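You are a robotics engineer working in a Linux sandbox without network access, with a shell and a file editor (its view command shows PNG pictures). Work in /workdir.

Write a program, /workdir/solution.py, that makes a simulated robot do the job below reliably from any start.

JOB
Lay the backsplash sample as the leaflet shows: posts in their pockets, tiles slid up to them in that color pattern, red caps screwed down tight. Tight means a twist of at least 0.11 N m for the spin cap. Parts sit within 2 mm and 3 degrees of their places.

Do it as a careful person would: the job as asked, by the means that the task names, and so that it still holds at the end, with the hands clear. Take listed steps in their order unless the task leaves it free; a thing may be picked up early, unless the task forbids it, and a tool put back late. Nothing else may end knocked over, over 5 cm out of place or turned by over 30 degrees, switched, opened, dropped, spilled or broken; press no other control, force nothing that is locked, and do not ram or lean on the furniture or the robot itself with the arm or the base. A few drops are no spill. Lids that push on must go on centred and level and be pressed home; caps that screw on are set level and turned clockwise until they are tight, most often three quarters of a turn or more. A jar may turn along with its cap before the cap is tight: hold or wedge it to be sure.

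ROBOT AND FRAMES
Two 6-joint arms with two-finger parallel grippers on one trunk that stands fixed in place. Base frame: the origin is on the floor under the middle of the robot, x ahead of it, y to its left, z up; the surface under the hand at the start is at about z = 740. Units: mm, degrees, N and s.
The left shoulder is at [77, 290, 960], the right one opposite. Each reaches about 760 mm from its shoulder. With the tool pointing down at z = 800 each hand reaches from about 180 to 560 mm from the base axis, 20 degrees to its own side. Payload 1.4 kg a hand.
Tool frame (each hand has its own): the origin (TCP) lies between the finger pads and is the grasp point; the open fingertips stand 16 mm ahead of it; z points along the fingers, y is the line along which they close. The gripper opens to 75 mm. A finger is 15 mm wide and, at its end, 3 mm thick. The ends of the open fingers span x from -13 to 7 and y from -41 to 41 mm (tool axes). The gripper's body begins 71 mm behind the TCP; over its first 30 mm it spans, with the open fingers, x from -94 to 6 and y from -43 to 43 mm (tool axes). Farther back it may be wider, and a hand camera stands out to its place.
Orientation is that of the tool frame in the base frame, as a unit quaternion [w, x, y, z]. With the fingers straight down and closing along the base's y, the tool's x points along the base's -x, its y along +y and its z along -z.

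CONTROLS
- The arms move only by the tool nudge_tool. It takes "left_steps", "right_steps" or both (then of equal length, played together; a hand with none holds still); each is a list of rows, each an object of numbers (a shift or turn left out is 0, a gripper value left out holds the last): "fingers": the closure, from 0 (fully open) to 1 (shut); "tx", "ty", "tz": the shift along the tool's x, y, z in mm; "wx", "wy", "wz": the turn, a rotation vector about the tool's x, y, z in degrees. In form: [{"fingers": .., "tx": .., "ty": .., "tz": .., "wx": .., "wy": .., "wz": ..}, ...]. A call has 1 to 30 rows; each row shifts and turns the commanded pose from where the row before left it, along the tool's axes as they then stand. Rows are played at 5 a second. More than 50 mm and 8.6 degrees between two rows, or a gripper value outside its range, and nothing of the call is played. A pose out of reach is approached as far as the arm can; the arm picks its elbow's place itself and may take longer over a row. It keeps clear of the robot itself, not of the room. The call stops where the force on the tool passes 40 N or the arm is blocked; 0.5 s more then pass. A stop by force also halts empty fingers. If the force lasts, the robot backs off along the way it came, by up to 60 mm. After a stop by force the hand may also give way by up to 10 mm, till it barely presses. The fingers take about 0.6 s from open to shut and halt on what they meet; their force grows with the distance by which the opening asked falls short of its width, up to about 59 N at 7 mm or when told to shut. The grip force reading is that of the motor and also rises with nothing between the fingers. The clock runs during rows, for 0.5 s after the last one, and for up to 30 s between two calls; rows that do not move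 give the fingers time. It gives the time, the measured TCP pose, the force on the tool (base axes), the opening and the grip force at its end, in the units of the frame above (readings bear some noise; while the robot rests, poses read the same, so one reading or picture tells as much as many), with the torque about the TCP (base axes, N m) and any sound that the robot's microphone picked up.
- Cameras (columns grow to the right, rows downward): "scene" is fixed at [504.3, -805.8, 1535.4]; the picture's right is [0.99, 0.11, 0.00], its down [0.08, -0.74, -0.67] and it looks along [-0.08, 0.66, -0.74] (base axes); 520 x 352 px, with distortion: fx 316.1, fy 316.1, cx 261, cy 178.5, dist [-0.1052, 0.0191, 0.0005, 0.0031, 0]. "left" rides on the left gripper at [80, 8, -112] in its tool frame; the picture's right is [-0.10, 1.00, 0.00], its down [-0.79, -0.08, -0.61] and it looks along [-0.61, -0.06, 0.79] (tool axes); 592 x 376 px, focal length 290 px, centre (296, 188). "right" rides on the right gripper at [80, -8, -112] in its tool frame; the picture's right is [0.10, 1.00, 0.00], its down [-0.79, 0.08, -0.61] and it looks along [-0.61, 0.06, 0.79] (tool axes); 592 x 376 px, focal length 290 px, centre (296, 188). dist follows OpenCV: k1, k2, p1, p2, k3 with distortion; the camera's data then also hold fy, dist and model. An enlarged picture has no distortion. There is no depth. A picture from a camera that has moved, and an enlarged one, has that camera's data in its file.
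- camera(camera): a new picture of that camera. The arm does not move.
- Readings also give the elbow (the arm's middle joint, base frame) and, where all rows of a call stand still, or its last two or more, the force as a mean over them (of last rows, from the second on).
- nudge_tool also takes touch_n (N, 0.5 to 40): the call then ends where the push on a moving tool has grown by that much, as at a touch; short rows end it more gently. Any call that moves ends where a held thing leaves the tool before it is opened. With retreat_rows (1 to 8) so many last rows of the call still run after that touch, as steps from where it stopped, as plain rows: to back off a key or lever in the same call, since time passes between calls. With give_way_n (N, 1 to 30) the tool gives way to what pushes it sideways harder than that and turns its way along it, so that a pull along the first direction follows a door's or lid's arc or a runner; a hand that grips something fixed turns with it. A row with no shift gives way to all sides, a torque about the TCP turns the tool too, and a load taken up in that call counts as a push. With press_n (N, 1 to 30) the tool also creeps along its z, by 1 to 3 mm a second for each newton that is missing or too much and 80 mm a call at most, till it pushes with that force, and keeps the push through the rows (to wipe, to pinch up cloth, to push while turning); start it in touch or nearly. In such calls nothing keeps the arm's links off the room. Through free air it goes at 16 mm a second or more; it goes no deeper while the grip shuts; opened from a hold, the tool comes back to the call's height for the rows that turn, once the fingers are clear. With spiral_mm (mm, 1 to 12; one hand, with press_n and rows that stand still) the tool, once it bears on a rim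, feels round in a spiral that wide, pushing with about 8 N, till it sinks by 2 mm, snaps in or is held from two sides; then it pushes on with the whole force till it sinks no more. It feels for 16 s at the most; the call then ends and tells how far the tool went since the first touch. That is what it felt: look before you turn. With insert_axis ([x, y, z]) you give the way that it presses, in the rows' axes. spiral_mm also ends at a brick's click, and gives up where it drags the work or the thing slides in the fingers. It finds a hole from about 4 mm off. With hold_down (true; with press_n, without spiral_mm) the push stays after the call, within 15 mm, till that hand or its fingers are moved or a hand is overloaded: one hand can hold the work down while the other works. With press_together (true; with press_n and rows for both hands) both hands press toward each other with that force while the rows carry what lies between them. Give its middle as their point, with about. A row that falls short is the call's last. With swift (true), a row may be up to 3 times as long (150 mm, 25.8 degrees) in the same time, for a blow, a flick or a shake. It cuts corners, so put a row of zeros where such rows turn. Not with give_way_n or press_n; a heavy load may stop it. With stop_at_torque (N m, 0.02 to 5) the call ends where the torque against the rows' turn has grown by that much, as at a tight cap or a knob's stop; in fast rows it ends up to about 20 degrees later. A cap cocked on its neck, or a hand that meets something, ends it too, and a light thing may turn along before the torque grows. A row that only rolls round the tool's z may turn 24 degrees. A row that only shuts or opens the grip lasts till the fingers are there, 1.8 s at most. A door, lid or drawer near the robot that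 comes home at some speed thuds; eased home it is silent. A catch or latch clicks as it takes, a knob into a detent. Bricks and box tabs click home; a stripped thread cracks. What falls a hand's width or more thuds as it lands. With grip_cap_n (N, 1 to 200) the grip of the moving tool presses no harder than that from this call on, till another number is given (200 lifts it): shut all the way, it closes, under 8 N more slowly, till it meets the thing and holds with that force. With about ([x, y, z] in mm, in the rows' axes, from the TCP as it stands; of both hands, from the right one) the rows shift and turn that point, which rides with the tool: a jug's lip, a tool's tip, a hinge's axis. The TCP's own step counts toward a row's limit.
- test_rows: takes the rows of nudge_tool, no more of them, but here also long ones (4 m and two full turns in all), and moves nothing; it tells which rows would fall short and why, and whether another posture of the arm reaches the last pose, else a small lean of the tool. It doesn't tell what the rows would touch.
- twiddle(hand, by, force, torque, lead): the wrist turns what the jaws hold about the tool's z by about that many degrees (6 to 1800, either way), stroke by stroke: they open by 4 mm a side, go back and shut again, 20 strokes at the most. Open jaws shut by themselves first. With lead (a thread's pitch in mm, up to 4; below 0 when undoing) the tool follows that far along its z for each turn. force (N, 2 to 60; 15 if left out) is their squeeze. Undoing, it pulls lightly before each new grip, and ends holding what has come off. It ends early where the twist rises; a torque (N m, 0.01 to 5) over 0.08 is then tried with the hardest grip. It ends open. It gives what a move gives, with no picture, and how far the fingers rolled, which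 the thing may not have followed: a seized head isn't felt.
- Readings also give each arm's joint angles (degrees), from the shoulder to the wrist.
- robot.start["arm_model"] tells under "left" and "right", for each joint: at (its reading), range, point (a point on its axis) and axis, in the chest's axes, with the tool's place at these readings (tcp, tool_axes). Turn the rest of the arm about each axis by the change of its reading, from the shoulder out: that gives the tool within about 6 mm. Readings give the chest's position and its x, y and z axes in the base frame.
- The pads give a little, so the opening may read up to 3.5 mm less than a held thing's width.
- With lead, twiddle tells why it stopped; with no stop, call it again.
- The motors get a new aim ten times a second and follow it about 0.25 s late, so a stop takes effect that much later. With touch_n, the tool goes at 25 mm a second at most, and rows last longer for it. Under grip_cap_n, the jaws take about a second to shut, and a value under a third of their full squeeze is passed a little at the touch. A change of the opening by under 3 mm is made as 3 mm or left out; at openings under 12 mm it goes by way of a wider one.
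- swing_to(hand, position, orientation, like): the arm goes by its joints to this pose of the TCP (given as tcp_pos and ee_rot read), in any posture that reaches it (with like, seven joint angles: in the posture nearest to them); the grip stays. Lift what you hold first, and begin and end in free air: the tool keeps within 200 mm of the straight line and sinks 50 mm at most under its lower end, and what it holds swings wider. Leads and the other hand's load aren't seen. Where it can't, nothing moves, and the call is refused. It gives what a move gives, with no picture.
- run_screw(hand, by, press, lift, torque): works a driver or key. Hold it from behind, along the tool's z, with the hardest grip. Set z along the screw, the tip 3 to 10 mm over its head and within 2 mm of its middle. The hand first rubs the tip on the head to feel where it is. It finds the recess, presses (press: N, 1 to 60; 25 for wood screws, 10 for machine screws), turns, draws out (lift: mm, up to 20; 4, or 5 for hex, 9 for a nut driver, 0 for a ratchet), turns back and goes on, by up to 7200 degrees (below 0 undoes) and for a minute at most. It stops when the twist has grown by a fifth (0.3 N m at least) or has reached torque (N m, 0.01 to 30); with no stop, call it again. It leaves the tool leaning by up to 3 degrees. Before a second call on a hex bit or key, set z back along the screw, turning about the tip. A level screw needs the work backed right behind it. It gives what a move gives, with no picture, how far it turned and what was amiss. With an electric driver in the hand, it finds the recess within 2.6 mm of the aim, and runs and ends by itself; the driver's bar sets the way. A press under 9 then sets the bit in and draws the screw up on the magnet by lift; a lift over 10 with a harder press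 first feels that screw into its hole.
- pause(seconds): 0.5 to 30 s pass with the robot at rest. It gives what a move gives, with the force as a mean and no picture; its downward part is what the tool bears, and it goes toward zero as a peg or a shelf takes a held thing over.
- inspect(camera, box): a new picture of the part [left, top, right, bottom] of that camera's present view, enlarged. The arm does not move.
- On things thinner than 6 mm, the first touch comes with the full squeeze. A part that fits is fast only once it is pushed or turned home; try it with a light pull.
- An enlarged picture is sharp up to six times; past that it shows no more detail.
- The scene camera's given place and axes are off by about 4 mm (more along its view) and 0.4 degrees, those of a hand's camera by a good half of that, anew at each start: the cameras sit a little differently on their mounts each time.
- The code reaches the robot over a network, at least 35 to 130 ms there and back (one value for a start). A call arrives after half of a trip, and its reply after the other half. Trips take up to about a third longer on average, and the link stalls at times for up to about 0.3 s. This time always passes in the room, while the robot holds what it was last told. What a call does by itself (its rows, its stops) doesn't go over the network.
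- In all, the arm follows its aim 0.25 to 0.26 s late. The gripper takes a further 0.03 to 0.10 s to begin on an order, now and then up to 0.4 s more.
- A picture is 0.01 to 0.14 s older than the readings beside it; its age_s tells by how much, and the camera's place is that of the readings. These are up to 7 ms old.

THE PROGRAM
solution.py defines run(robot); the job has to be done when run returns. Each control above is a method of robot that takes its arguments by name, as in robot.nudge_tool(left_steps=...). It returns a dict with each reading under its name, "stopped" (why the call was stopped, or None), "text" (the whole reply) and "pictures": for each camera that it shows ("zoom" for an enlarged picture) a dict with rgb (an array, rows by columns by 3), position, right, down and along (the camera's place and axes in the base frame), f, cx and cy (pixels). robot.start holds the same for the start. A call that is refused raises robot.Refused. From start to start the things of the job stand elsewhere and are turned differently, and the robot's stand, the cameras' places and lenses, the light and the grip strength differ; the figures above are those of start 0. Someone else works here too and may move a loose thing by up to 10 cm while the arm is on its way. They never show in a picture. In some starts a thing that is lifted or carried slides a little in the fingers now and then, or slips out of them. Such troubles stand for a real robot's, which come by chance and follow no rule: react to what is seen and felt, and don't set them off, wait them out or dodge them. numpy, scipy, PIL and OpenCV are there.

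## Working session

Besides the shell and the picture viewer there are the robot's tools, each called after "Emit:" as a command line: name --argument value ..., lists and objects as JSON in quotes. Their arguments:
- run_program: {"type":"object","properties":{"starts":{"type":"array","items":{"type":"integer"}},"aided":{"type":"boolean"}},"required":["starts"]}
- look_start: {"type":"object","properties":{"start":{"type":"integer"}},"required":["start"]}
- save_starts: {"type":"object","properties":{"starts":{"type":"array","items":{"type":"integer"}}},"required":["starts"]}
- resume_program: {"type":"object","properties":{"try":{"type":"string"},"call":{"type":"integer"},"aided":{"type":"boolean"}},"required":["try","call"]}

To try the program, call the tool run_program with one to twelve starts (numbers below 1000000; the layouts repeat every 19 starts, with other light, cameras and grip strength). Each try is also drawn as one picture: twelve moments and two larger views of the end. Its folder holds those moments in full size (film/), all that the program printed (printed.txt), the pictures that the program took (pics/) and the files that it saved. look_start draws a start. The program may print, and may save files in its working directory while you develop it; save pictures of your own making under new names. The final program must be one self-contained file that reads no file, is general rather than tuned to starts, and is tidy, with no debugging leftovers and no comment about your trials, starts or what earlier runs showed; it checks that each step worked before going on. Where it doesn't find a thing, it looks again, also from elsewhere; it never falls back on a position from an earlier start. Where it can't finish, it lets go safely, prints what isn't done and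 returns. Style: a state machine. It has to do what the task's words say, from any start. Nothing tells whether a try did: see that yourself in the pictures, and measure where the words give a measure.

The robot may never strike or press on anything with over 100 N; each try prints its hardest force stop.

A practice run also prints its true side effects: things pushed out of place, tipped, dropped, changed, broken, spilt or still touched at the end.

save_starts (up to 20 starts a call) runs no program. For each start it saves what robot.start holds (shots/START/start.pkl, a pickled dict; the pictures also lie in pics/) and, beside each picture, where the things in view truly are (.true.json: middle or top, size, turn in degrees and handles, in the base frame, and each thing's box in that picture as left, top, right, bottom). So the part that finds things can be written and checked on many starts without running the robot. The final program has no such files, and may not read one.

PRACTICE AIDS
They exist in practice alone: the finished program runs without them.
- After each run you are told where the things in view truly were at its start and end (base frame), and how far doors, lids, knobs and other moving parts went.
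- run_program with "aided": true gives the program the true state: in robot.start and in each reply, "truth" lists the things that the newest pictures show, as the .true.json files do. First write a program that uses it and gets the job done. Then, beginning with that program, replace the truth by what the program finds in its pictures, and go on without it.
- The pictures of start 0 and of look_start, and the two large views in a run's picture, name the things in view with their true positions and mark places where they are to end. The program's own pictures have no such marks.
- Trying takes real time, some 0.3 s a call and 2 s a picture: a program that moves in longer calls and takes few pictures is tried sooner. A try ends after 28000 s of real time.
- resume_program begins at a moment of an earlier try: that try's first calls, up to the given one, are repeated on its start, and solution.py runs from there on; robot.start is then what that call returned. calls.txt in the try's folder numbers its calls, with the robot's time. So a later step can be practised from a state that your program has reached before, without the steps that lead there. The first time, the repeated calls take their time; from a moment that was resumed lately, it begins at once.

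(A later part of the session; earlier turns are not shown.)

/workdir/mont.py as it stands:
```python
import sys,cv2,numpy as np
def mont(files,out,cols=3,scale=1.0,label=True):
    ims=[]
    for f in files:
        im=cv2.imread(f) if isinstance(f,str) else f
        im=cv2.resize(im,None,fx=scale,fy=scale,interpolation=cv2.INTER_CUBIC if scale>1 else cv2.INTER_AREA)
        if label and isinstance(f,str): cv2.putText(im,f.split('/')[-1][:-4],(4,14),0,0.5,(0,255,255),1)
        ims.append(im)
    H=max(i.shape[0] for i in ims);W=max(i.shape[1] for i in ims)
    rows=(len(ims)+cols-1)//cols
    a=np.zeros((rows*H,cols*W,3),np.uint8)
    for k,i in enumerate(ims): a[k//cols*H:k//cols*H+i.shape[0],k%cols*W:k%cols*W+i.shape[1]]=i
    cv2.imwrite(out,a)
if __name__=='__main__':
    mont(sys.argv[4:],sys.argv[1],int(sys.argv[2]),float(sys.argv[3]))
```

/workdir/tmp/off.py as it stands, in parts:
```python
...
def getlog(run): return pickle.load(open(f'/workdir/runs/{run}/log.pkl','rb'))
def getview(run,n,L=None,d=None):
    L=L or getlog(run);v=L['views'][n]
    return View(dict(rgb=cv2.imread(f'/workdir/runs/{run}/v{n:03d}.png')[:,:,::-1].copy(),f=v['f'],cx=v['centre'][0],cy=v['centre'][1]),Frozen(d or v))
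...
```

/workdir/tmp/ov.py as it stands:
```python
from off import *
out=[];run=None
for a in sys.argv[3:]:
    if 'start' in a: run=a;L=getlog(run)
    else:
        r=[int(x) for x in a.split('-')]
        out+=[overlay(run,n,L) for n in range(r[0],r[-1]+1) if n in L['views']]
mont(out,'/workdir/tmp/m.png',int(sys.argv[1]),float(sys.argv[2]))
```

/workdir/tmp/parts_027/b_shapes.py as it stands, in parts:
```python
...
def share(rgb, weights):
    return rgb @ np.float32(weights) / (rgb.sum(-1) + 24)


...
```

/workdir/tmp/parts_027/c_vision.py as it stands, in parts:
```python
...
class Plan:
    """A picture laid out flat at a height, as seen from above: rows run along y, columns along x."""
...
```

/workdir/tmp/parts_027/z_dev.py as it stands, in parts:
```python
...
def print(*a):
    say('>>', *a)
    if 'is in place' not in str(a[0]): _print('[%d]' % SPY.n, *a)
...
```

Emit:
run_program --starts '[123,112,142,131,137,143,130,141,116,121,117,129]' --aided true

```text
start 123: the program ran to its end; ended at 1124 s after 777 calls; force stops 0; side effects: none; picture: runs/030_start123/film.png
truly, at the start (base frame, mm): tile backer board middle [540.0, -12.0, 749.0], turned -84.0 degrees; green long tile middle [632.0, -315.0, 758.0], turned -69.0 degrees; white long tile middle [616.0, 318.0, 758.0], turned -85.0 degrees; green long tile middle [536.0, 311.0, 758.0], turned -85.0 degrees; white half tile middle [557.0, -343.0, 758.0], turned -69.0 degrees; blue half tile middle [482.0, -372.0, 758.0], turned -69.0 degrees; leveling post middle [415.0, 397.0, 762.0], turned -173.0 degrees; leveling post middle [523.0, -253.0, 762.0], turned -120.0 degrees; spin cap middle [338.0, 301.0, 758.0], turned 74.0 degrees; spin cap middle [568.0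, -420.0, 760.0], turned -146.0 degrees; left tile board middle [501.0, 308.0, 747.0], turned -85.0 degrees; right tile board middle [524.0, -356.0, 747.0], turned -69.0 degrees
truly, at the end (base frame, mm): tile backer board middle [540.0, -12.0, 749.0], turned -84.0 degrees; green long tile middle [513.0, -14.0, 758.0], turned 96.0 degrees; white long tile middle [575.0, -86.0, 758.0], turned 96.0 degrees; green long tile middle [559.0, 67.0, 758.0], turned -84.0 degrees; white half tile middle [502.0, 100.0, 758.0], turned 95.0 degrees; blue half tile middle [525.0, -129.0, 758.0], turned 95.0 degrees; leveling post middle [532.0, 64.0, 768.0], turned -86.0 degrees; leveling post middle [548.0, -87.0, 768.0], turned -85.0 degrees; spin cap middle [532.0, 64.0, 776.0], turned 64.0 degrees; spin cap middle [548.0, -87.0, 776.0], turned -132.0 degrees; left tile board middle [502.0, 308.0, 747.0], turned -85.0 degrees; right tile board middle [524.0, -356.0, 747.0], turned -69.0 degrees
[716] The front right blue half tile stands 1.3 mm off.
[776] The sample is laid and both caps are tight.
front middle g -0.8 -0.7 z4.0 y0.0; rear right whi 0.9 0.7 z4.0 y0.0; rear left gree -0.2 0.8 z4.0 y0.0; front left whi -0.8 0.3 z4.0 y-1.0; front right bl 0.2 -0.7 z4.0 y-1.0; left post -0.0 -0.0 z14.0 y-2.0; right post -1.0 0.1 z14.0 y-1.0; left cap -0.0 -0.0 z22.0 ; right cap -1.0 0.1 z22.0 
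standoffs -0.1 0.1 0.4 0.2 1.3 -0.1 1.2

start 112: the program ran to its end; ended at 1081 s after 734 calls; force stops 0; side effects: none; picture: runs/030_start112/film.png
truly, at the start (base frame, mm): tile backer board middle [531.0, -48.0, 749.0], turned -99.0 degrees; green long tile middle [617.0, -400.0, 758.0], turned -99.0 degrees; white long tile middle [610.0, 255.0, 758.0], turned -90.0 degrees; green long tile middle [530.0, 255.0, 758.0], turned -90.0 degrees; white half tile middle [538.0, -387.0, 758.0], turned -99.0 degrees; blue half tile middle [459.0, -374.0, 758.0], turned -99.0 degrees; leveling post middle [456.0, 249.0, 764.0], turned -62.0 degrees; leveling post middle [392.0, -466.0, 761.0], turned -122.0 degrees; spin cap middle [361.0, 353.0, 758.0], turned 77.0 degrees; spin cap middle [432.0, -295.0, 760.0], turned 67.0 degrees; left tile board middle [495.0, 255.0, 747.0], turned -90.0 degrees; right tile board middle [504.0, -381.0, 747.0], turned -99.0 degrees
truly, at the end (base frame, mm): tile backer board middle [531.0, -48.0, 749.0], turned -99.0 degrees; green long tile middle [505.0, -44.0, 758.0], turned 82.0 degrees; white long tile middle [546.0, -128.0, 758.0], turned 81.0 degrees; green long tile middle [569.0, 23.0, 758.0], turned -99.0 degrees; white half tile middle [521.0, 69.0, 758.0], turned 81.0 degrees; blue half tile middle [488.0, -158.0, 758.0], turned 82.0 degrees; leveling post middle [519.0, -124.0, 768.0], turned 80.0 degrees; spin cap middle [543.0, 27.0, 776.0], turned -21.0 degrees; spin cap middle [519.0, -124.0, 776.0], turned -112.0 degrees; right tile board middle [504.0, -381.0, 747.0], turned -99.0 degrees; left tile board middle [495.0, 255.0, 747.0], turned -90.0 degrees
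[63] No post is where it was seen.
[733] The sample is laid and both caps are tight.
front middle g 0.1 0.1 z4.0 y1.0; rear right whi 0.3 0.9 z4.0 y0.0; rear left gree 0.3 0.0 z4.0 y0.0; front left whi 0.6 -1.8 z4.0 y0.0; front right bl 0.8 1.1 z4.0 y1.0; right post 0.5 0.0 z14.0 y-1.0; left cap 0.4 0.1 z22.0 ; right cap 0.5 0.0 z22.0 
standoffs -0.3 0.7 1.1 0.4 0.1

start 142: the program ran to its end; ended at 1146 s after 772 calls; force stops 0; side effects: none; picture: runs/030_start142/film.png
truly, at the start (base frame, mm): tile backer board middle [540.0, -12.0, 749.0], turned -84.0 degrees; green long tile middle [632.0, -315.0, 758.0], turned -69.0 degrees; white long tile middle [616.0, 318.0, 758.0], turned -85.0 degrees; green long tile middle [536.0, 311.0, 758.0], turned -85.0 degrees; white half tile middle [557.0, -343.0, 758.0], turned -69.0 degrees; blue half tile middle [482.0, -372.0, 758.0], turned -69.0 degrees; leveling post middle [415.0, 397.0, 762.0], turned -173.0 degrees; leveling post middle [523.0, -253.0, 762.0], turned -120.0 degrees; spin cap middle [338.0, 301.0, 758.0], turned 74.0 degrees; spin cap middle [568.0, -420.0, 760.0], turned -146.0 degrees; right tile board middle [524.0, -356.0, 747.0], turned -69.0 degrees; left tile board middle [501.0, 308.0, 747.0], turned -85.0 degrees
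truly, at the end (base frame, mm): tile backer board middle [540.0, -12.0, 749.0], turned -84.0 degrees; green long tile middle [514.0, -14.0, 758.0], turned 96.0 degrees; white long tile middle [574.0, -86.0, 758.0], turned 96.0 degrees; green long tile middle [559.0, 67.0, 758.0], turned -84.0 degrees; white half tile middle [502.0, 100.0, 758.0], turned 96.0 degrees; blue half tile middle [525.0, -128.0, 758.0], turned 96.0 degrees; leveling post middle [533.0, 64.0, 768.0], turned -85.0 degrees; leveling post middle [548.0, -88.0, 768.0], turned -85.0 degrees; spin cap middle [533.0, 64.0, 776.0], turned 93.0 degrees; spin cap middle [548.0, -88.0, 776.0], turned -111.0 degrees; left tile board middle [502.0, 307.0, 747.0], turned -85.0 degrees; right tile board middle [524.0, -356.0, 747.0], turned -69.0 degrees
[579] The front middle green long tile stands 1.6 mm off.
[771] The sample is laid and both caps are tight.
front middle g -0.7 0.3 z4.0 y0.0; rear right whi 0.7 -0.3 z4.0 y0.0; rear left gree -0.2 0.8 z4.0 y0.0; front left whi -0.8 0.3 z4.0 y0.0; front right bl -0.8 -0.6 z4.0 y0.0; left post 0.1 1.0 z14.0 y-1.0; right post 0.0 0.0 z14.0 y-1.0; left cap 0.1 1.0 z22.0 ; right cap 0.0 0.0 z22.0 
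standoffs -0.1 0.1 1.6 0.1 0.2 0.4 -0.3 0.8

start 131: the program ran to its end; ended at 1069 s after 739 calls; force stops 0; side effects: none; picture: runs/030_start131/film.png
truly, at the start (base frame, mm): tile backer board middle [531.0, -48.0, 749.0], turned -99.0 degrees; green long tile middle [617.0, -400.0, 758.0], turned -99.0 degrees; white long tile middle [610.0, 255.0, 758.0], turned -90.0 degrees; green long tile middle [530.0, 255.0, 758.0], turned -90.0 degrees; white half tile middle [538.0, -387.0, 758.0], turned -99.0 degrees; blue half tile middle [459.0, -374.0, 758.0], turned -99.0 degrees; leveling post middle [456.0, 249.0, 764.0], turned -62.0 degrees; leveling post middle [392.0, -466.0, 761.0], turned -122.0 degrees; spin cap middle [361.0, 353.0, 758.0], turned 77.0 degrees; spin cap middle [432.0, -295.0, 760.0], turned 67.0 degrees; right tile board middle [504.0, -381.0, 747.0], turned -99.0 degrees; left tile board middle [495.0, 255.0, 747.0], turned -90.0 degrees
truly, at the end (base frame, mm): tile backer board middle [531.0, -48.0, 749.0], turned -99.0 degrees; green long tile middle [505.0, -44.0, 758.0], turned 81.0 degrees; white long tile middle [546.0, -128.0, 758.0], turned -99.0 degrees; green long tile middle [569.0, 23.0, 758.0], turned -99.0 degrees; white half tile middle [522.0, 69.0, 758.0], turned 81.0 degrees; blue half tile middle [488.0, -158.0, 758.0], turned 82.0 degrees; leveling post middle [543.0, 26.0, 768.0], turned -99.0 degrees; leveling post middle [520.0, -124.0, 768.0], turned 79.0 degrees; spin cap middle [543.0, 26.0, 776.0], turned 51.0 degrees; spin cap middle [520.0, -124.0, 776.0], turned 141.0 degrees; right tile board middle [504.0, -381.0, 747.0], turned -99.0 degrees; left tile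 board middle [495.0, 255.0, 747.0], turned -90.0 degrees
[738] The sample is laid and both caps are tight.
front middle g 0.1 0.1 z4.0 y0.0; rear right whi 0.3 0.9 z4.0 y0.0; rear left gree 0.3 0.0 z4.0 y0.0; front left whi 0.4 -0.8 z4.0 y0.0; front right bl 0.8 1.1 z4.0 y1.0; left post 1.4 0.3 z14.0 y0.0; right post 0.4 1.0 z14.0 y-2.0; left cap 1.4 0.3 z22.0 ; right cap 0.4 1.0 z22.0 
standoffs -0.2 0.1 0.2 0.2 0.3

start 137: the program ran to its end; ended at 1033 s after 715 calls; force stops 0; side effects: none; picture: runs/030_start137/film.png
truly, at the start (base frame, mm): tile backer board middle [534.0, -80.0, 749.0], turned -80.0 degrees; green long tile middle [610.0, -395.0, 758.0], turned -90.0 degrees; white long tile middle [610.0, 242.0, 758.0], turned -99.0 degrees; green long tile middle [531.0, 255.0, 758.0], turned -99.0 degrees; white half tile middle [530.0, -395.0, 758.0], turned -90.0 degrees; blue half tile middle [450.0, -395.0, 758.0], turned -90.0 degrees; leveling post middle [402.0, 180.0, 762.0], turned 149.0 degrees; leveling post middle [501.0, -491.0, 762.0], turned 49.0 degrees; spin cap middle [334.0, 198.0, 759.0], turned -14.0 degrees; spin cap middle [333.0, -479.0, 758.0], turned 137.0 degrees; left tile board middle [496.0, 261.0, 747.0], turned -99.0 degrees; right tile board middle [495.0, -395.0, 747.0], turned -90.0 degrees
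truly, at the end (base frame, mm): tile backer board middle [534.0, -80.0, 749.0], turned -80.0 degrees; green long tile middle [508.0, -84.0, 758.0], turned 100.0 degrees; white long tile middle [573.0, -151.0, 758.0], turned -81.0 degrees; green long tile middle [547.0, 0.0, 758.0], turned 100.0 degrees; white half tile middle [489.0, 29.0, 758.0], turned 100.0 degrees; blue half tile middle [527.0, -197.0, 758.0], turned 100.0 degrees; spin cap middle [522.0, -4.0, 776.0], turned -2.0 degrees; spin cap middle [547.0, -155.0, 776.0], turned 5.0 degrees; right tile board middle [495.0, -395.0, 747.0], turned -90.0 degrees; left tile board middle [496.0, 261.0, 747.0], turned -99.0 degrees
[294] Setback in PUT: the right arm was stopped: stopped in row 12 (right hand): the held thing left the tool; the commanded pose is now the measured one.
[295] The white half tile has left the hand.
[714] The sample is laid and both caps are tight.
front middle g -0.6 0.1 z4.0 y0.0; rear right whi 0.3 -0.3 z4.0 y-1.0; rear left gree -0.1 0.3 z4.0 y0.0; front left whi -0.6 1.0 z4.0 y0.0; front right bl -0.6 -0.8 z4.0 y0.0; right post -0.3 -0.2 z14.0 y-2.0; left cap -0.5 1.4 z22.0 ; right cap -0.3 -0.2 z22.0 
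standoffs 0.4 -0.3 -0.0 0.2 -0.1

start 143: the program ran to its end; ended at 223 s after 142 calls; force stops 0; side effects: none; picture: runs/030_start143/film.png
truly, at the start (base frame, mm): tile backer board middle [545.0, -120.0, 749.0], turned 91.0 degrees; green long tile middle [600.0, -473.0, 758.0], turned -98.0 degrees; white long tile middle [653.0, 188.0, 758.0], turned -92.0 degrees; green long tile middle [573.0, 191.0, 758.0], turned -92.0 degrees; white half tile middle [521.0, -462.0, 758.0], turned -98.0 degrees; blue half tile middle [441.0, -452.0, 758.0], turned -98.0 degrees; leveling post middle [442.0, 277.0, 764.0], turned 15.0 degrees; leveling post middle [354.0, -421.0, 764.0], turned 127.0 degrees; spin cap middle [506.0, 271.0, 760.0], turned 156.0 degrees; spin cap middle [457.0, -537.0, 760.0], turned -176.0 degrees; left tile board middle [538.0, 193.0, 747.0], turned -92.0 degrees; right tile board middle [486.0, -458.0, 747.0], turned -98.0 degrees
truly, at the end (base frame, mm): tile backer board middle [545.0, -120.0, 749.0], turned 91.0 degrees; green long tile middle [600.0, -473.0, 758.0], turned -98.0 degrees; white long tile middle [653.0, 188.0, 758.0], turned -92.0 degrees; green long tile middle [573.0, 191.0, 758.0], turned -92.0 degrees; white half tile middle [521.0, -462.0, 758.0], turned -98.0 degrees; blue half tile middle [441.0, -452.0, 758.0], turned -98.0 degrees; leveling post middle [543.0, -43.0, 768.0], turned -89.0 degrees; leveling post middle [354.0, -421.0, 764.0], turned 127.0 degrees; spin cap middle [506.0, 271.0, 760.0], turned 156.0 degrees; spin cap middle [457.0, -537.0, 760.0], turned -176.0 degrees; right tile board middle [486.0, -458.0, 747.0], turned -98.0 degrees; cold handle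 middle [594.0, 700.0, 787.0], turned -90.0 degrees; left tile board middle [538.0, 193.0, 747.0], turned -92.0 degrees
[23] No post is where it was seen.
[28] No post is where it was seen.
[33] No post is where it was seen.
[36] No post is where it was seen.
[93] No post is where it was seen.
[102] No post is where it was seen.
[108] No post is where it was seen.
[111] No post is where it was seen.
[114] No post is where it was seen.
[123] No post is where it was seen.
[130] No post is where it was seen.
[133] No post is where it was seen.
[139] No post is where it was seen.
[141] Not done: left post, rear left green long tile, rear right white long tile, front left white half tile, front middle green long tile, front right blue half tile, left cap, right cap.
rear left gree -277.5 -75.2 z4.0 y-9.0; rear right whi 229.7 -139.8 z4.0 y-3.0; front middle g 310.5 -7.0 z4.0 y-3.0; front left whi -226.9 56.4 z4.0 y-9.0; front right bl -444.7 136.2 z4.0 y-9.0; right post 0.6 0.7 z14.0 y0.0; left post -221.2 196.2 z10.0 y36.0; right cap 315.2 32.2 z6.0 ; left cap -339.0 95.3 z6.0 
standoffs

start 130: the program ran to its end; ended at 918 s after 587 calls; force stops 0; side effects: none; picture: runs/030_start130/film.png
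truly, at the start (base frame, mm): tile backer board middle [447.0, -44.0, 749.0], turned -13.0 degrees; green long tile middle [606.0, -472.0, 758.0], turned -81.0 degrees; white long tile middle [594.0, 258.0, 758.0], turned -99.0 degrees; green long tile middle [515.0, 271.0, 758.0], turned -99.0 degrees; white half tile middle [527.0, -485.0, 758.0], turned -81.0 degrees; blue half tile middle [448.0, -498.0, 758.0], turned -81.0 degrees; leveling post middle [302.0, 287.0, 758.0], turned -46.0 degrees; leveling post middle [349.0, -513.0, 764.0], turned 177.0 degrees; spin cap middle [382.0, 301.0, 760.0], turned 174.0 degrees; spin cap middle [290.0, -367.0, 755.0], turned 21.0 degrees; left tile board middle [480.0, 277.0, 747.0], turned -99.0 degrees; right tile board middle [492.0, -491.0, 747.0], turned -81.0 degrees
truly, at the end (base frame, mm): tile backer board middle [446.0, -45.0, 749.0], turned -12.0 degrees; green long tile middle [440.0, -71.0, 758.0], turned 168.0 degrees; white long tile middle [527.0, -35.0, 758.0], turned 168.0 degrees; green long tile middle [377.0, -3.0, 758.0], turned 167.0 degrees; white half tile middle [328.0, -46.0, 758.0], turned -13.0 degrees; blue half tile middle [552.0, -96.0, 758.0], turned -13.0 degrees; leveling post middle [371.0, -29.0, 768.0], turned -15.0 degrees; spin cap middle [371.0, -29.0, 776.0], turned -129.0 degrees; spin cap middle [521.0, -61.0, 776.0], turned 84.0 degrees; right tile board middle [492.0, -491.0, 747.0], turned -81.0 degrees; left tile board middle [480.0, 277.0, 747.0], turned -99.0 degrees; cold handle middle [544.0, 700.0, 787.0], turned -90.0 degrees
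[586] The sample is laid and both caps are tight.
front middle g -0.5 -0.3 z4.0 y0.0; rear right whi 0.8 0.2 z4.0 y0.0; rear left gree 0.2 0.3 z4.0 y-1.0; front left whi -0.6 0.9 z4.0 y-1.0; front right bl -0.3 -1.4 z4.0 y-1.0; left post -0.3 0.1 z14.0 y-3.0; left cap -0.3 0.1 z22.0 ; right cap 0.3 -0.1 z22.0 
standoffs 0.3 -0.2 0.9 -0.0 -0.5

start 141: the program ran to its end; ended at 953 s after 639 calls; force stops 0; side effects: none; picture: runs/030_start141/film.png
truly, at the start (base frame, mm): tile backer board middle [470.0, -111.0, 749.0], turned 103.0 degrees; green long tile middle [647.0, -446.0, 758.0], turned -88.0 degrees; white long tile middle [606.0, 233.0, 758.0], turned -87.0 degrees; green long tile middle [526.0, 228.0, 758.0], turned -87.0 degrees; white half tile middle [567.0, -449.0, 758.0], turned -88.0 degrees; blue half tile middle [487.0, -453.0, 758.0], turned -88.0 degrees; leveling post middle [436.0, 213.0, 764.0], turned 175.0 degrees; leveling post middle [377.0, -524.0, 762.0], turned 24.0 degrees; spin cap middle [346.0, 198.0, 760.0], turned -176.0 degrees; spin cap middle [371.0, -377.0, 759.0], turned -110.0 degrees; left tile board middle [491.0, 226.0, 747.0], turned -87.0 degrees; right tile board middle [532.0, -451.0, 747.0], turned -88.0 degrees
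truly, at the end (base frame, mm): tile backer board middle [470.0, -111.0, 749.0], turned 103.0 degrees; green long tile middle [496.0, -105.0, 758.0], turned 103.0 degrees; white long tile middle [428.0, -42.0, 758.0], turned -77.0 degrees; green long tile middle [461.0, -191.0, 758.0], turned -78.0 degrees; white half tile middle [521.0, -218.0, 758.0], turned -77.0 degrees; blue half tile middle [472.0, 7.0, 758.0], turned -76.0 degrees; leveling post middle [453.0, -36.0, 768.0], turned -79.0 degrees; leveling post middle [487.0, -186.0, 768.0], turned 100.0 degrees; spin cap middle [453.0, -36.0, 776.0], turned -180.0 degrees; spin cap middle [487.0, -186.0, 776.0], turned 52.0 degrees; right tile board middle [532.0, -451.0, 747.0], turned -88.0 degrees; left tile board middle [491.0, 226.0, 747.0], turned -87.0 degrees; cold handle middle [594.0, 700.0, 787.0], turned -90.0 degrees
[322] No green long tile is where it was seen.
[638] The sample is laid and both caps are tight.
front middle g -0.0 -0.3 z4.0 y0.0; rear right whi 0.3 -1.0 z4.0 y0.0; rear left gree 0.5 0.4 z4.0 y-1.0; front left whi -1.1 0.8 z4.0 y0.0; front right bl -0.1 -2.1 z4.0 y1.0; right post 0.5 -0.3 z14.0 y-2.0; left post -0.5 0.3 z14.0 y-3.0; right cap 0.5 -0.3 z22.0 ; left cap -0.5 0.3 z22.0 
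standoffs 0.4 -0.1 0.9 1.0 -0.8

start 116: the program ran to its end; ended at 914 s after 612 calls; force stops 0; side effects: none; picture: runs/030_start116/film.png
truly, at the start (base frame, mm): tile backer board middle [453.0, -5.0, 749.0], turned 103.0 degrees; green long tile middle [603.0, -351.0, 758.0], turned -97.0 degrees; white long tile middle [614.0, 301.0, 758.0], turned -93.0 degrees; green long tile middle [534.0, 305.0, 758.0], turned -93.0 degrees; white half tile middle [523.0, -341.0, 758.0], turned -97.0 degrees; blue half tile middle [444.0, -331.0, 758.0], turned -97.0 degrees; leveling post middle [408.0, 380.0, 764.0], turned 75.0 degrees; leveling post middle [501.0, -435.0, 762.0], turned -123.0 degrees; spin cap middle [337.0, 265.0, 758.0], turned -20.0 degrees; spin cap middle [377.0, -282.0, 760.0], turned -97.0 degrees; left tile board middle [499.0, 307.0, 747.0], turned -93.0 degrees; right tile board middle [489.0, -337.0, 747.0], turned -97.0 degrees
truly, at the end (base frame, mm): tile backer board middle [453.0, -5.0, 749.0], turned 103.0 degrees; green long tile middle [479.0, 1.0, 758.0], turned -77.0 degrees; white long tile middle [410.0, 64.0, 758.0], turned -77.0 degrees; green long tile middle [443.0, -85.0, 758.0], turned 102.0 degrees; white half tile middle [504.0, -111.0, 758.0], turned 102.0 degrees; blue half tile middle [454.0, 112.0, 758.0], turned 103.0 degrees; leveling post middle [437.0, 70.0, 768.0], turned -78.0 degrees; leveling post middle [470.0, -80.0, 768.0], turned -80.0 degrees; spin cap middle [437.0, 70.0, 776.0], turned 146.0 degrees; spin cap middle [470.0, -80.0, 776.0], turned 70.0 degrees; right tile board middle [489.0, -337.0, 747.0], turned -97.0 degrees; left tile board middle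 [499.0, 307.0, 747.0], turned -93.0 degrees
[61] No post is where it was seen.
[611] The sample is laid and both caps are tight.
front middle g -0.0 -0.3 z4.0 y0.0; rear right whi 0.5 -0.0 z4.0 y0.0; rear left gree 0.7 1.3 z4.0 y-1.0; front left whi -0.2 0.6 z4.0 y-1.0; front right bl -0.8 -0.9 z4.0 y0.0; right post 0.3 -1.3 z14.0 y-1.0; left post -0.5 0.3 z14.0 y-3.0; right cap 0.3 -1.3 z22.0 ; left cap -0.5 0.3 z22.0 
standoffs -0.0 -0.2 -0.1 -0.0 0.3

start 121: the program ran to its end; ended at 1021 s after 688 calls; force stops 0; side effects: none; picture: runs/030_start121/film.png
truly, at the start (base frame, mm): tile backer board middle [500.0, -162.0, 749.0], turned -101.0 degrees; green long tile middle [573.0, -498.0, 758.0], turned -89.0 degrees; white long tile middle [555.0, 151.0, 758.0], turned -97.0 degrees; green long tile middle [475.0, 161.0, 758.0], turned -97.0 degrees; white half tile middle [493.0, -499.0, 758.0], turned -89.0 degrees; blue half tile middle [413.0, -500.0, 758.0], turned -89.0 degrees; leveling post middle [329.0, 251.0, 764.0], turned -177.0 degrees; leveling post middle [283.0, -566.0, 758.0], turned 83.0 degrees; spin cap middle [414.0, 215.0, 760.0], turned 6.0 degrees; spin cap middle [324.0, -418.0, 760.0], turned 39.0 degrees; right tile board middle [458.0, -499.0, 747.0], turned -89.0 degrees; cold handle middle [544.0, 650.0, 787.0], turned -90.0 degrees; left tile board middle [441.0, 166.0, 747.0], turned -97.0 degrees
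truly, at the end (base frame, mm): tile backer board middle [501.0, -162.0, 749.0], turned -101.0 degrees; green long tile middle [474.0, -157.0, 758.0], turned -101.0 degrees; white long tile middle [512.0, -242.0, 758.0], turned -102.0 degrees; green long tile middle [542.0, -92.0, 758.0], turned -102.0 degrees; white half tile middle [497.0, -44.0, 758.0], turned 78.0 degrees; blue half tile middle [453.0, -269.0, 758.0], turned 79.0 degrees; leveling post middle [485.0, -238.0, 768.0], turned -102.0 degrees; leveling post middle [516.0, -87.0, 768.0], turned -103.0 degrees; spin cap middle [485.0, -238.0, 776.0], turned -11.0 degrees; spin cap middle [516.0, -87.0, 776.0], turned -122.0 degrees; right tile board middle [458.0, -499.0, 747.0], turned -89.0 degrees; cold handle middle [544.0, 650.0, 787.0], turned -90.0 degrees; left tile board middle [441.0, 166.0, 747.0], turned -97.0 degrees; knurled bonnet nut middle [550.0, 733.0, 766.0], turned -90.0 degrees
[687] The sample is laid and both caps are tight.
front middle g 0.2 -1.1 z4.0 y0.0; rear right whi 0.0 -0.3 z4.0 y-1.0; rear left gree -0.1 0.5 z4.0 y-1.0; front left whi -0.5 -0.0 z4.0 y-1.0; front right bl -0.4 -0.3 z4.0 y0.0; right post 1.3 -1.2 z14.0 y-1.0; left post -0.1 0.4 z14.0 y-2.0; right cap 1.3 -1.2 z22.0 ; left cap -0.1 0.4 z22.0 
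standoffs 0.1 0.2 1.1 0.4 0.5

start 117: the program ran to its end; ended at 851 s after 559 calls; force stops 0; side effects: none; picture: runs/030_start117/film.png
truly, at the start (base frame, mm): tile backer board middle [317.0, -153.0, 749.0], turned 99.0 degrees; green long tile middle [498.0, -499.0, 758.0], turned -96.0 degrees; white long tile middle [457.0, 179.0, 758.0], turned -99.0 degrees; green long tile middle [378.0, 192.0, 758.0], turned -99.0 degrees; white half tile middle [419.0, -491.0, 758.0], turned -96.0 degrees; blue half tile middle [339.0, -482.0, 758.0], turned -96.0 degrees; leveling post middle [407.0, -393.0, 762.0], turned -155.0 degrees; spin cap middle [303.0, 233.0, 760.0], turned 152.0 degrees; spin cap middle [418.0, -582.0, 759.0], turned 149.0 degrees; left tile board middle [344.0, 197.0, 747.0], turned -99.0 degrees; right tile board middle [384.0, -487.0, 747.0], turned -96.0 degrees; tile leaflet middle [695.0, -205.0, 873.0], turned -101.0 degrees
truly, at the end (base frame, mm): tile backer board middle [318.0, -153.0, 749.0], turned 100.0 degrees; green long tile middle [344.0, -148.0, 758.0], turned 100.0 degrees; white long tile middle [279.0, -82.0, 758.0], turned -80.0 degrees; green long tile middle [305.0, -232.0, 758.0], turned -80.0 degrees; white half tile middle [364.0, -262.0, 758.0], turned -81.0 degrees; blue half tile middle [325.0, -35.0, 758.0], turned 101.0 degrees; leveling post middle [331.0, -229.0, 768.0], turned 98.0 degrees; leveling post middle [305.0, -77.0, 768.0], turned -82.0 degrees; spin cap middle [305.0, -77.0, 776.0], turned -11.0 degrees; spin cap middle [331.0, -229.0, 776.0], turned 4.0 degrees; right tile board middle [384.0, -487.0, 747.0], turned -96.0 degrees; cold handle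 middle [444.0, 650.0, 787.0], turned -90.0 degrees; left tile board middle [344.0, 197.0, 747.0], turned -99.0 degrees; diverter board middle [550.0, 685.0, 748.0], turned -90.0 degrees
[558] The sample is laid and both caps are tight.
front middle g 0.4 -0.1 z4.0 y0.0; rear right whi 0.3 -0.3 z4.0 y0.0; rear left gree 0.9 0.1 z4.0 y0.0; front left whi -0.7 0.0 z4.0 y-1.0; front right bl 0.4 -1.0 z4.0 y1.0; left post -0.7 0.4 z14.0 y-2.0; right post 0.7 -0.4 z14.0 y-2.0; right cap 0.7 -0.4 z22.0 ; left cap -0.7 0.4 z22.0 
standoffs -0.1 -0.3 0.1 0.4 0.3

start 129: the program ran to its end; ended at 882 s after 564 calls; force stops 0; side effects: none; picture: runs/030_start129/film.png
truly, at the start (base frame, mm): tile backer board middle [448.0, -131.0, 749.0], turned 8.0 degrees; green long tile middle [572.0, -535.0, 758.0], turned -90.0 degrees; white long tile middle [565.0, 195.0, 758.0], turned -73.0 degrees; green long tile middle [488.0, 172.0, 758.0], turned -73.0 degrees; white half tile middle [492.0, -535.0, 758.0], turned -90.0 degrees; blue half tile middle [412.0, -534.0, 758.0], turned -90.0 degrees; leveling post middle [362.0, 220.0, 764.0], turned 153.0 degrees; leveling post middle [353.0, -432.0, 761.0], turned -2.0 degrees; spin cap middle [443.0, 63.0, 759.0], turned -158.0 degrees; spin cap middle [344.0, -594.0, 760.0], turned -34.0 degrees; cold handle middle [544.0, 650.0, 787.0], turned -90.0 degrees; right tile board middle [457.0, -535.0, 747.0], turned -90.0 degrees; left tile board middle [455.0, 161.0, 747.0], turned -73.0 degrees
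truly, at the end (base frame, mm): tile backer board middle [448.0, -131.0, 749.0], turned 8.0 degrees; green long tile middle [451.0, -157.0, 758.0], turned 8.0 degrees; white long tile middle [521.0, -94.0, 758.0], turned 7.0 degrees; green long tile middle [369.0, -115.0, 758.0], turned 7.0 degrees; white half tile middle [339.0, -172.0, 758.0], turned 8.0 degrees; blue half tile middle [566.0, -142.0, 758.0], turned 8.0 degrees; leveling post middle [373.0, -141.0, 768.0], turned 5.0 degrees; leveling post middle [524.0, -121.0, 768.0], turned 6.0 degrees; spin cap middle [524.0, -121.0, 776.0], turned 149.0 degrees; spin cap middle [373.0, -141.0, 776.0], turned 90.0 degrees; right tile board middle [457.0, -535.0, 747.0], turned -90.0 degrees; cold handle middle [544.0, 650.0, 787.0], turned -90.0 degrees; left tile board middle [455.0, 161.0, 747.0], turned -73.0 degrees
[563] The sample is laid and both caps are tight.
front middle g -0.6 0.2 z4.0 y0.0; rear right whi 1.0 0.1 z4.0 y-1.0; rear left gree 0.4 0.4 z4.0 y-1.0; front left whi 1.0 1.0 z4.0 y0.0; front right bl 0.7 -0.9 z4.0 y0.0; left post 0.7 0.5 z14.0 y-3.0; right post 0.3 -0.7 z14.0 y-2.0; right cap 0.3 -0.7 z22.0 ; left cap 0.7 0.5 z22.0 
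standoffs -0.5 0.0 0.4 -0.1 -0.2
```

```bash
cd /workdir; grep -v " board \[" runs/030_start143/log.txt | cut -c1-250 | head -120; grep "rest" runs/030_start143/log.txt | cut -c1-900; cd tmp; python3 ov.py 3 0.7 030_start143 1-20; cp m.png m1.png
```

```text
[0 0s] SURVEY left
[20 25s] route left post from [396.  129.2 744.1] cost 2.08 right grip [-2.7  0.  29.7] pitch -25 
[20 25s] APPROACH right
[23 35s] >> No post is where it was seen.
[23 35s] route right post from [400.7 265.  739.7] cost 2.43 left grip [-1.4 -2.4 29.7] pitch -25 
[23 35s] APPROACH right
[28 48s] >> No post is where it was seen.
[28 48s] route left post from [551.6 -10.4 742.9] cost 2.43 right grip [-1.9 -1.9 29.7] pitch -25 
[28 48s] APPROACH left
[33 60s] >> No post is where it was seen.
[33 60s] route left post from [ 612.1 -165.4  744.1] cost 2.29 right grip [-2.7  0.  29.7] pitch -25 
[33 60s] APPROACH right
[36 65s] >> No post is where it was seen.
[36 65s] SURVEY right
[39 69s] route right post from [430.3 274.3 748.4] cost 2.43 left grip [-1.4 -2.4 29.7] pitch -25 
[39 69s] APPROACH right
[44 80s] GRASP left
[47 83s]  track post [ 0.3 -0.   0.3 -0.1 -0.2 -0.1] s1.00 l124 s1.00 l124 s1.00 l124
[51 89s] PUT left
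[54 96s]  track post [-4.1 -6.7  6.   1.7  2.1  4.7] s0.87 l102 s0.83 l98 s0.83 l98
[62 103s]  track post [ 6.1  3.4 -6.4 -3.7 -1.1 -1.6] s0.78 l92 s0.94 l111 s0.94 l111
[68 107s]  track post [ 0.4  0.5 -0.5  0.3 -0.5 -0.2] s0.99 l117 s0.99 l117 s0.99 l117
[75 112s]  track post [ 0.1  0.1 -0.1  0.1 -0.1  0. ] s0.97 l116 s0.97 l116 s0.97 l116
[79 115s]  track post [-0.  -0.   0.  -0.   0.1  0.1] s0.97 l116 s0.97 l116 s0.97 l116
[84 123s] CHECK left
[88 126s]  track post [ 0.7  0.4  0.1 -0.1  0.1  0.1] s0.98 l123 s0.98 l123 s0.98 l123
[88 126s]  MEASURE right post [ 0.7  0.4  0.1 -0.1  0.1  0.1]
[88 126s] >> The right post is in place.
[88 126s] route left post from [ 562.3 -487.4  745. ] cost 1.69 right grip [-2.8 -0.7 30.1] pitch -18 
[88 126s] APPROACH left
[93 137s] >> No post is where it was seen.
[93 137s] SURVEY right
[96 141s] route left post from [555.5 -72.1 739.8] cost 2.08 right grip [-0.7 -2.6 29.7] pitch -25 
[96 141s] APPROACH right
[99 146s] route left post from [544.6 -74.1 737.2] cost 2.90 right grip [-0.  -2.7 29.7] pitch -25 
[99 146s] APPROACH right
[102 152s] >> No post is where it was seen.
[102 152s] SURVEY right
[105 158s] route left post from [563.2 -48.4 745.2] cost 2.09 right grip [ 0.7 -2.6 29.7] pitch -25 
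[105 158s] APPROACH right
[108 162s] >> No post is where it was seen.
[108 162s] route left post from [ 563.2 -490.7  744.7] cost 1.70 right grip [-2.9  0.  30.1] pitch -18 
[108 162s] APPROACH right
[111 167s] >> No post is where it was seen.
[111 167s] route left post from [ 572.9 -408.6  744.5] cost 1.50 right grip [-2.9  0.  30.1] pitch -18 
[111 167s] APPROACH right
[114 171s] >> No post is where it was seen.
[114 171s] SURVEY right
[117 175s] route left post from [556.5 -70.7 740.7] cost 2.08 right grip [-0.7 -2.6 29.7] pitch -25 
[117 175s] APPROACH right
[120 180s] route left post from [545.4 -74.7 736.3] cost 2.89 right grip [-0.  -2.9 30.1] pitch -18 
[120 180s] APPROACH right
[123 186s] >> No post is where it was seen.
[123 186s] route left post from [ 479.8 -467.3  751.5] cost 0.00 right grip [-3.  0. 31.] pitch 0 
[123 186s] APPROACH right
[127 198s] route left post from [ 482.5 -462.6  746.6] cost 0.00 right grip [-3.  0. 31.] pitch 0 
[127 198s] APPROACH right
[130 203s] >> No post is where it was seen.
[130 203s] route left post from [ 560.6 -475.9  749.4] cost 4.09 right grip [-2.9  0.  30.1] pitch -18 
[130 203s] APPROACH right
[133 207s] >> No post is where it was seen.
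[133 207s] SURVEY right
[136 212s] route left post from [554.8 -71.1 740.8] cost 2.08 right grip [-0.7 -2.6 29.7] pitch -25 
[136 212s] APPROACH right
[139 217s] >> No post is where it was seen.
[139 217s] FINISH right
[141 222s] >> Not done: left post, rear left green long tile, rear right white long tile, front left white half tile, front middle green long tile, front right blue half tile, left cap, right cap.
[142 222s] TRUTH rear left gree -277.5 -75.2 z4.0 y-9.0; rear right whi 229.7 -139.8 z4.0 y-3.0; front middle g 310.5 -7.0 z4.0 y-3.0; front left whi -226.9 56.4 z4.0 y-9.0; front right bl -444.7 136.2 z4.0 y-9.0; right post 0.6 0.7 z14.0 y0.0; left 
[20 25s] board [ 530.6 -121.6] 90.73 [('blue ha', 443, -473, 757, 417), ('green l', 611, -497, 759, 342), ('white h', 520, -477, 765, 202), ('cap', 457, -560, 754, 163), ('cap', 499, 272, 739, 140), ('post', 431, 274, 745, 126), ('post', 396, 129, 744, 64)] rest [('post', 612, -165, 45), ('post', 551, -10, 46), ('post', 400, 264, 57)]
[39 69s] board [ 530.6 -121.6] 90.73 [('blue ha', 443, -473, 757, 417), ('white l', 675, 173, 759, 384), ('green l', 611, -497, 759, 342), ('post', 430, 274, 748, 252), ('white h', 520, -477, 765, 202), ('cap', 457, -560, 754, 163), ('cap', 499, 272, 739, 140), ('post', 562, -487, 745, 56)] rest []
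[96 141s] board [ 531.2 -122. ] 90.71 [('blue ha', 441, -464, 753, 645), ('white h', 520, -478, 755, 412), ('white l', 675, 173, 759, 384), ('green l', 611, -497, 759, 342), ('cap', 457, -560, 754, 245), ('cap', 495, 264, 743, 228), ('post', 555, -72, 739, 94)] rest []
[105 158s] board [ 531.2 -122. ] 90.71 [('white l', 677, 171, 759, 768), ('blue ha', 441, -464, 753, 645), ('white h', 520, -478, 755, 412), ('green l', 611, -497, 759, 342), ('cap', 457, -560, 754, 245), ('cap', 495, 264, 743, 228), ('post', 563, -48, 745, 118)] rest [('post', 563, -490, 62)]
[117 175s] board [ 531.2 -122. ] 90.71 [('blue ha', 441, -464, 753, 873), ('white l', 677, 171, 759, 768), ('green l', 596, -474, 759, 705), ('white h', 520, -477, 754, 625), ('cap', 457, -560, 754, 309), ('cap', 495, 264, 743, 228), ('post', 556, -70, 740, 76)] rest [('post', 479, -467, 50)]
[136 212s] board [ 531.2 -122. ] 90.71 [('blue ha', 442, -454, 752, 1524), ('white l', 677, 171, 759, 768), ('green l', 596, -474, 759, 705), ('white h', 520, -477, 754, 625), ('cap', 453, -539, 757, 506), ('cap', 495, 264, 743, 228), ('post', 554, -71, 740, 105)] rest [('blue ha', 520, -473, 198)]
```

View /workdir/tmp/m1.png

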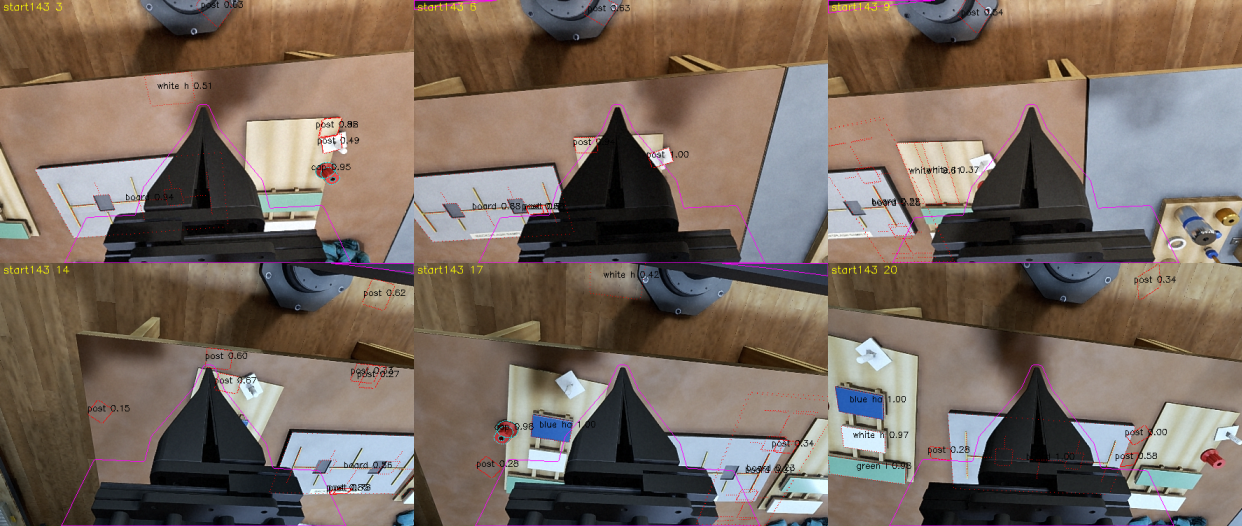

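```bash
cd /workdir/tmp; cat lay.py; ls ../runs | tr '\n' ' '; python3 - <<'EOF'
from off import *
run='030_start143';L=getlog(run);out=[]
for n in (3,14,17,20):
    v=getview(run,n,L);p=Plan(v,747.)
    x,y=(354,-421) if n>10 else (442,277)
    c=np.int32((np.array([x,y])-p.origin)/p.step)
    crop=p.rgb[max(c[1]-70,0):c[1]+70,max(c[0]-70,0):c[0]+70]
    im=cv2.resize(np.uint8(crop[:,:,::-1]),(420,420),interpolation=cv2.INTER_CUBIC)
    w=share(crop,(1,0,-1));out+=[im,cv2.cvtColor(cv2.resize(np.uint8(np.clip(crop[...,2],0,255)),(420,420)),8),cv2.cvtColor(cv2.resize(np.uint8(np.clip(200-w*2000,0,255)),(420,420)),8)]
    print(n,crop[70,::10].astype(int).tolist())
mont(out,'m.png',6,0.5)
EOF
```

```text
import sys,json
sys.path.insert(0,'/workdir/src')
from kin0 import *
def layout(s):
    seen={}
    for c in ['scene','left','right']:
        for t in json.load(open(f'/workdir/shots/{s}/pics/000_{c}.true.json'))['things']:
            if any(w in t['name'] for w in ['tile','leveling','spin cap']): seen[(t['name'],tuple(t['centre']))]=t
    return list(seen.values())
def margin(h,T):
    q=ik(h,T)
    if q is None: return -99
    lo=LO.copy();lo[2]=22
    return min((q-lo).min(),(HI-q).min())
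002_start1 003_start0 004_start0 005_start0 006_start0 006_start19 007_start0 008_start0 009_start1 009_start11 009_start14 009_start15 009_start16 009_start2 009_start3 009_start4 009_start5 009_start7 009_start8 009_start9 010_start0 010_start1 010_start12 010_start6 011_start0 012_start0 013_start0 014_start0 015_start0 015_start12 015_start2 015_start6 016_start0 016_start1 016_start2 016_start3 017_start10 017_start17 017_start4 017_start9 018_start10 018_start4 019_start10 019_start4 020_start10 020_start4 021_start10 021_start4 022_start20 022_start22 022_start24 022_start26 022_start27 022_start30 022_start32 022_start33 023_start39 023_start41 023_start45 023_start47 023_start48 023_start52 023_start53 023_start55 024_start48 024_start53 024_start54 024_start56 024_start61 024_start65 024_start66 024_start74 025_start57 025_start58 025_start59 025_start60 025_start62 025_start63 025_start64 025_start68 025_start69 025_start70 025_start71 025_start86 026_start105 026_start76 026_start79 026_start80 026_start84 026_start85 026_start91 026_start92 026_start93 026_start94 026_start95 026_start98 027_start112 027_start113 027_start118 027_start122 027_start123 027_start124 028_start123 029_start123 030_start112 030_start116 030_start117 030_start121 030_start123 030_start129 030_start130 030_start131 030_start137 030_start141 030_start142 030_start143 3 [[182, 149, 126], [177, 146, 125], [180, 150, 129], [181, 151, 131], [175, 144, 124], [166, 134, 115], [141, 130, 124], [254, 254, 254], [231, 235, 241], [207, 205, 206], [183, 172, 170], [163, 133, 116], [169, 137, 119], [159, 128, 112]]
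14 [[63, 53, 38], [151, 136, 127], [151, 137, 128], [149, 135, 126], [143, 128, 120], [115, 103, 98], [206, 216, 209], [218, 238, 237], [202, 209, 199], [200, 207, 193], [197, 202, 187], [199, 203, 185], [194, 198, 179], [194, 199, 182]]
17 [[82, 68, 45], [58, 41, 30], [63, 43, 31], [90, 72, 62], [110, 93, 86], [124, 106, 100], [175, 178, 164], [205, 223, 230], [215, 240, 254], [198, 208, 204], [201, 211, 207], [203, 213, 208], [200, 211, 204], [195, 202, 193]]
20 [[63, 50, 32], [134, 115, 100], [138, 119, 104], [135, 115, 100], [117, 99, 87], [43, 35, 32], [211, 233, 240], [210, 235, 253], [215, 239, 254], [195, 212, 216], [197, 205, 195], [200, 209, 200], [199, 209, 200], [197, 206, 197]]
```

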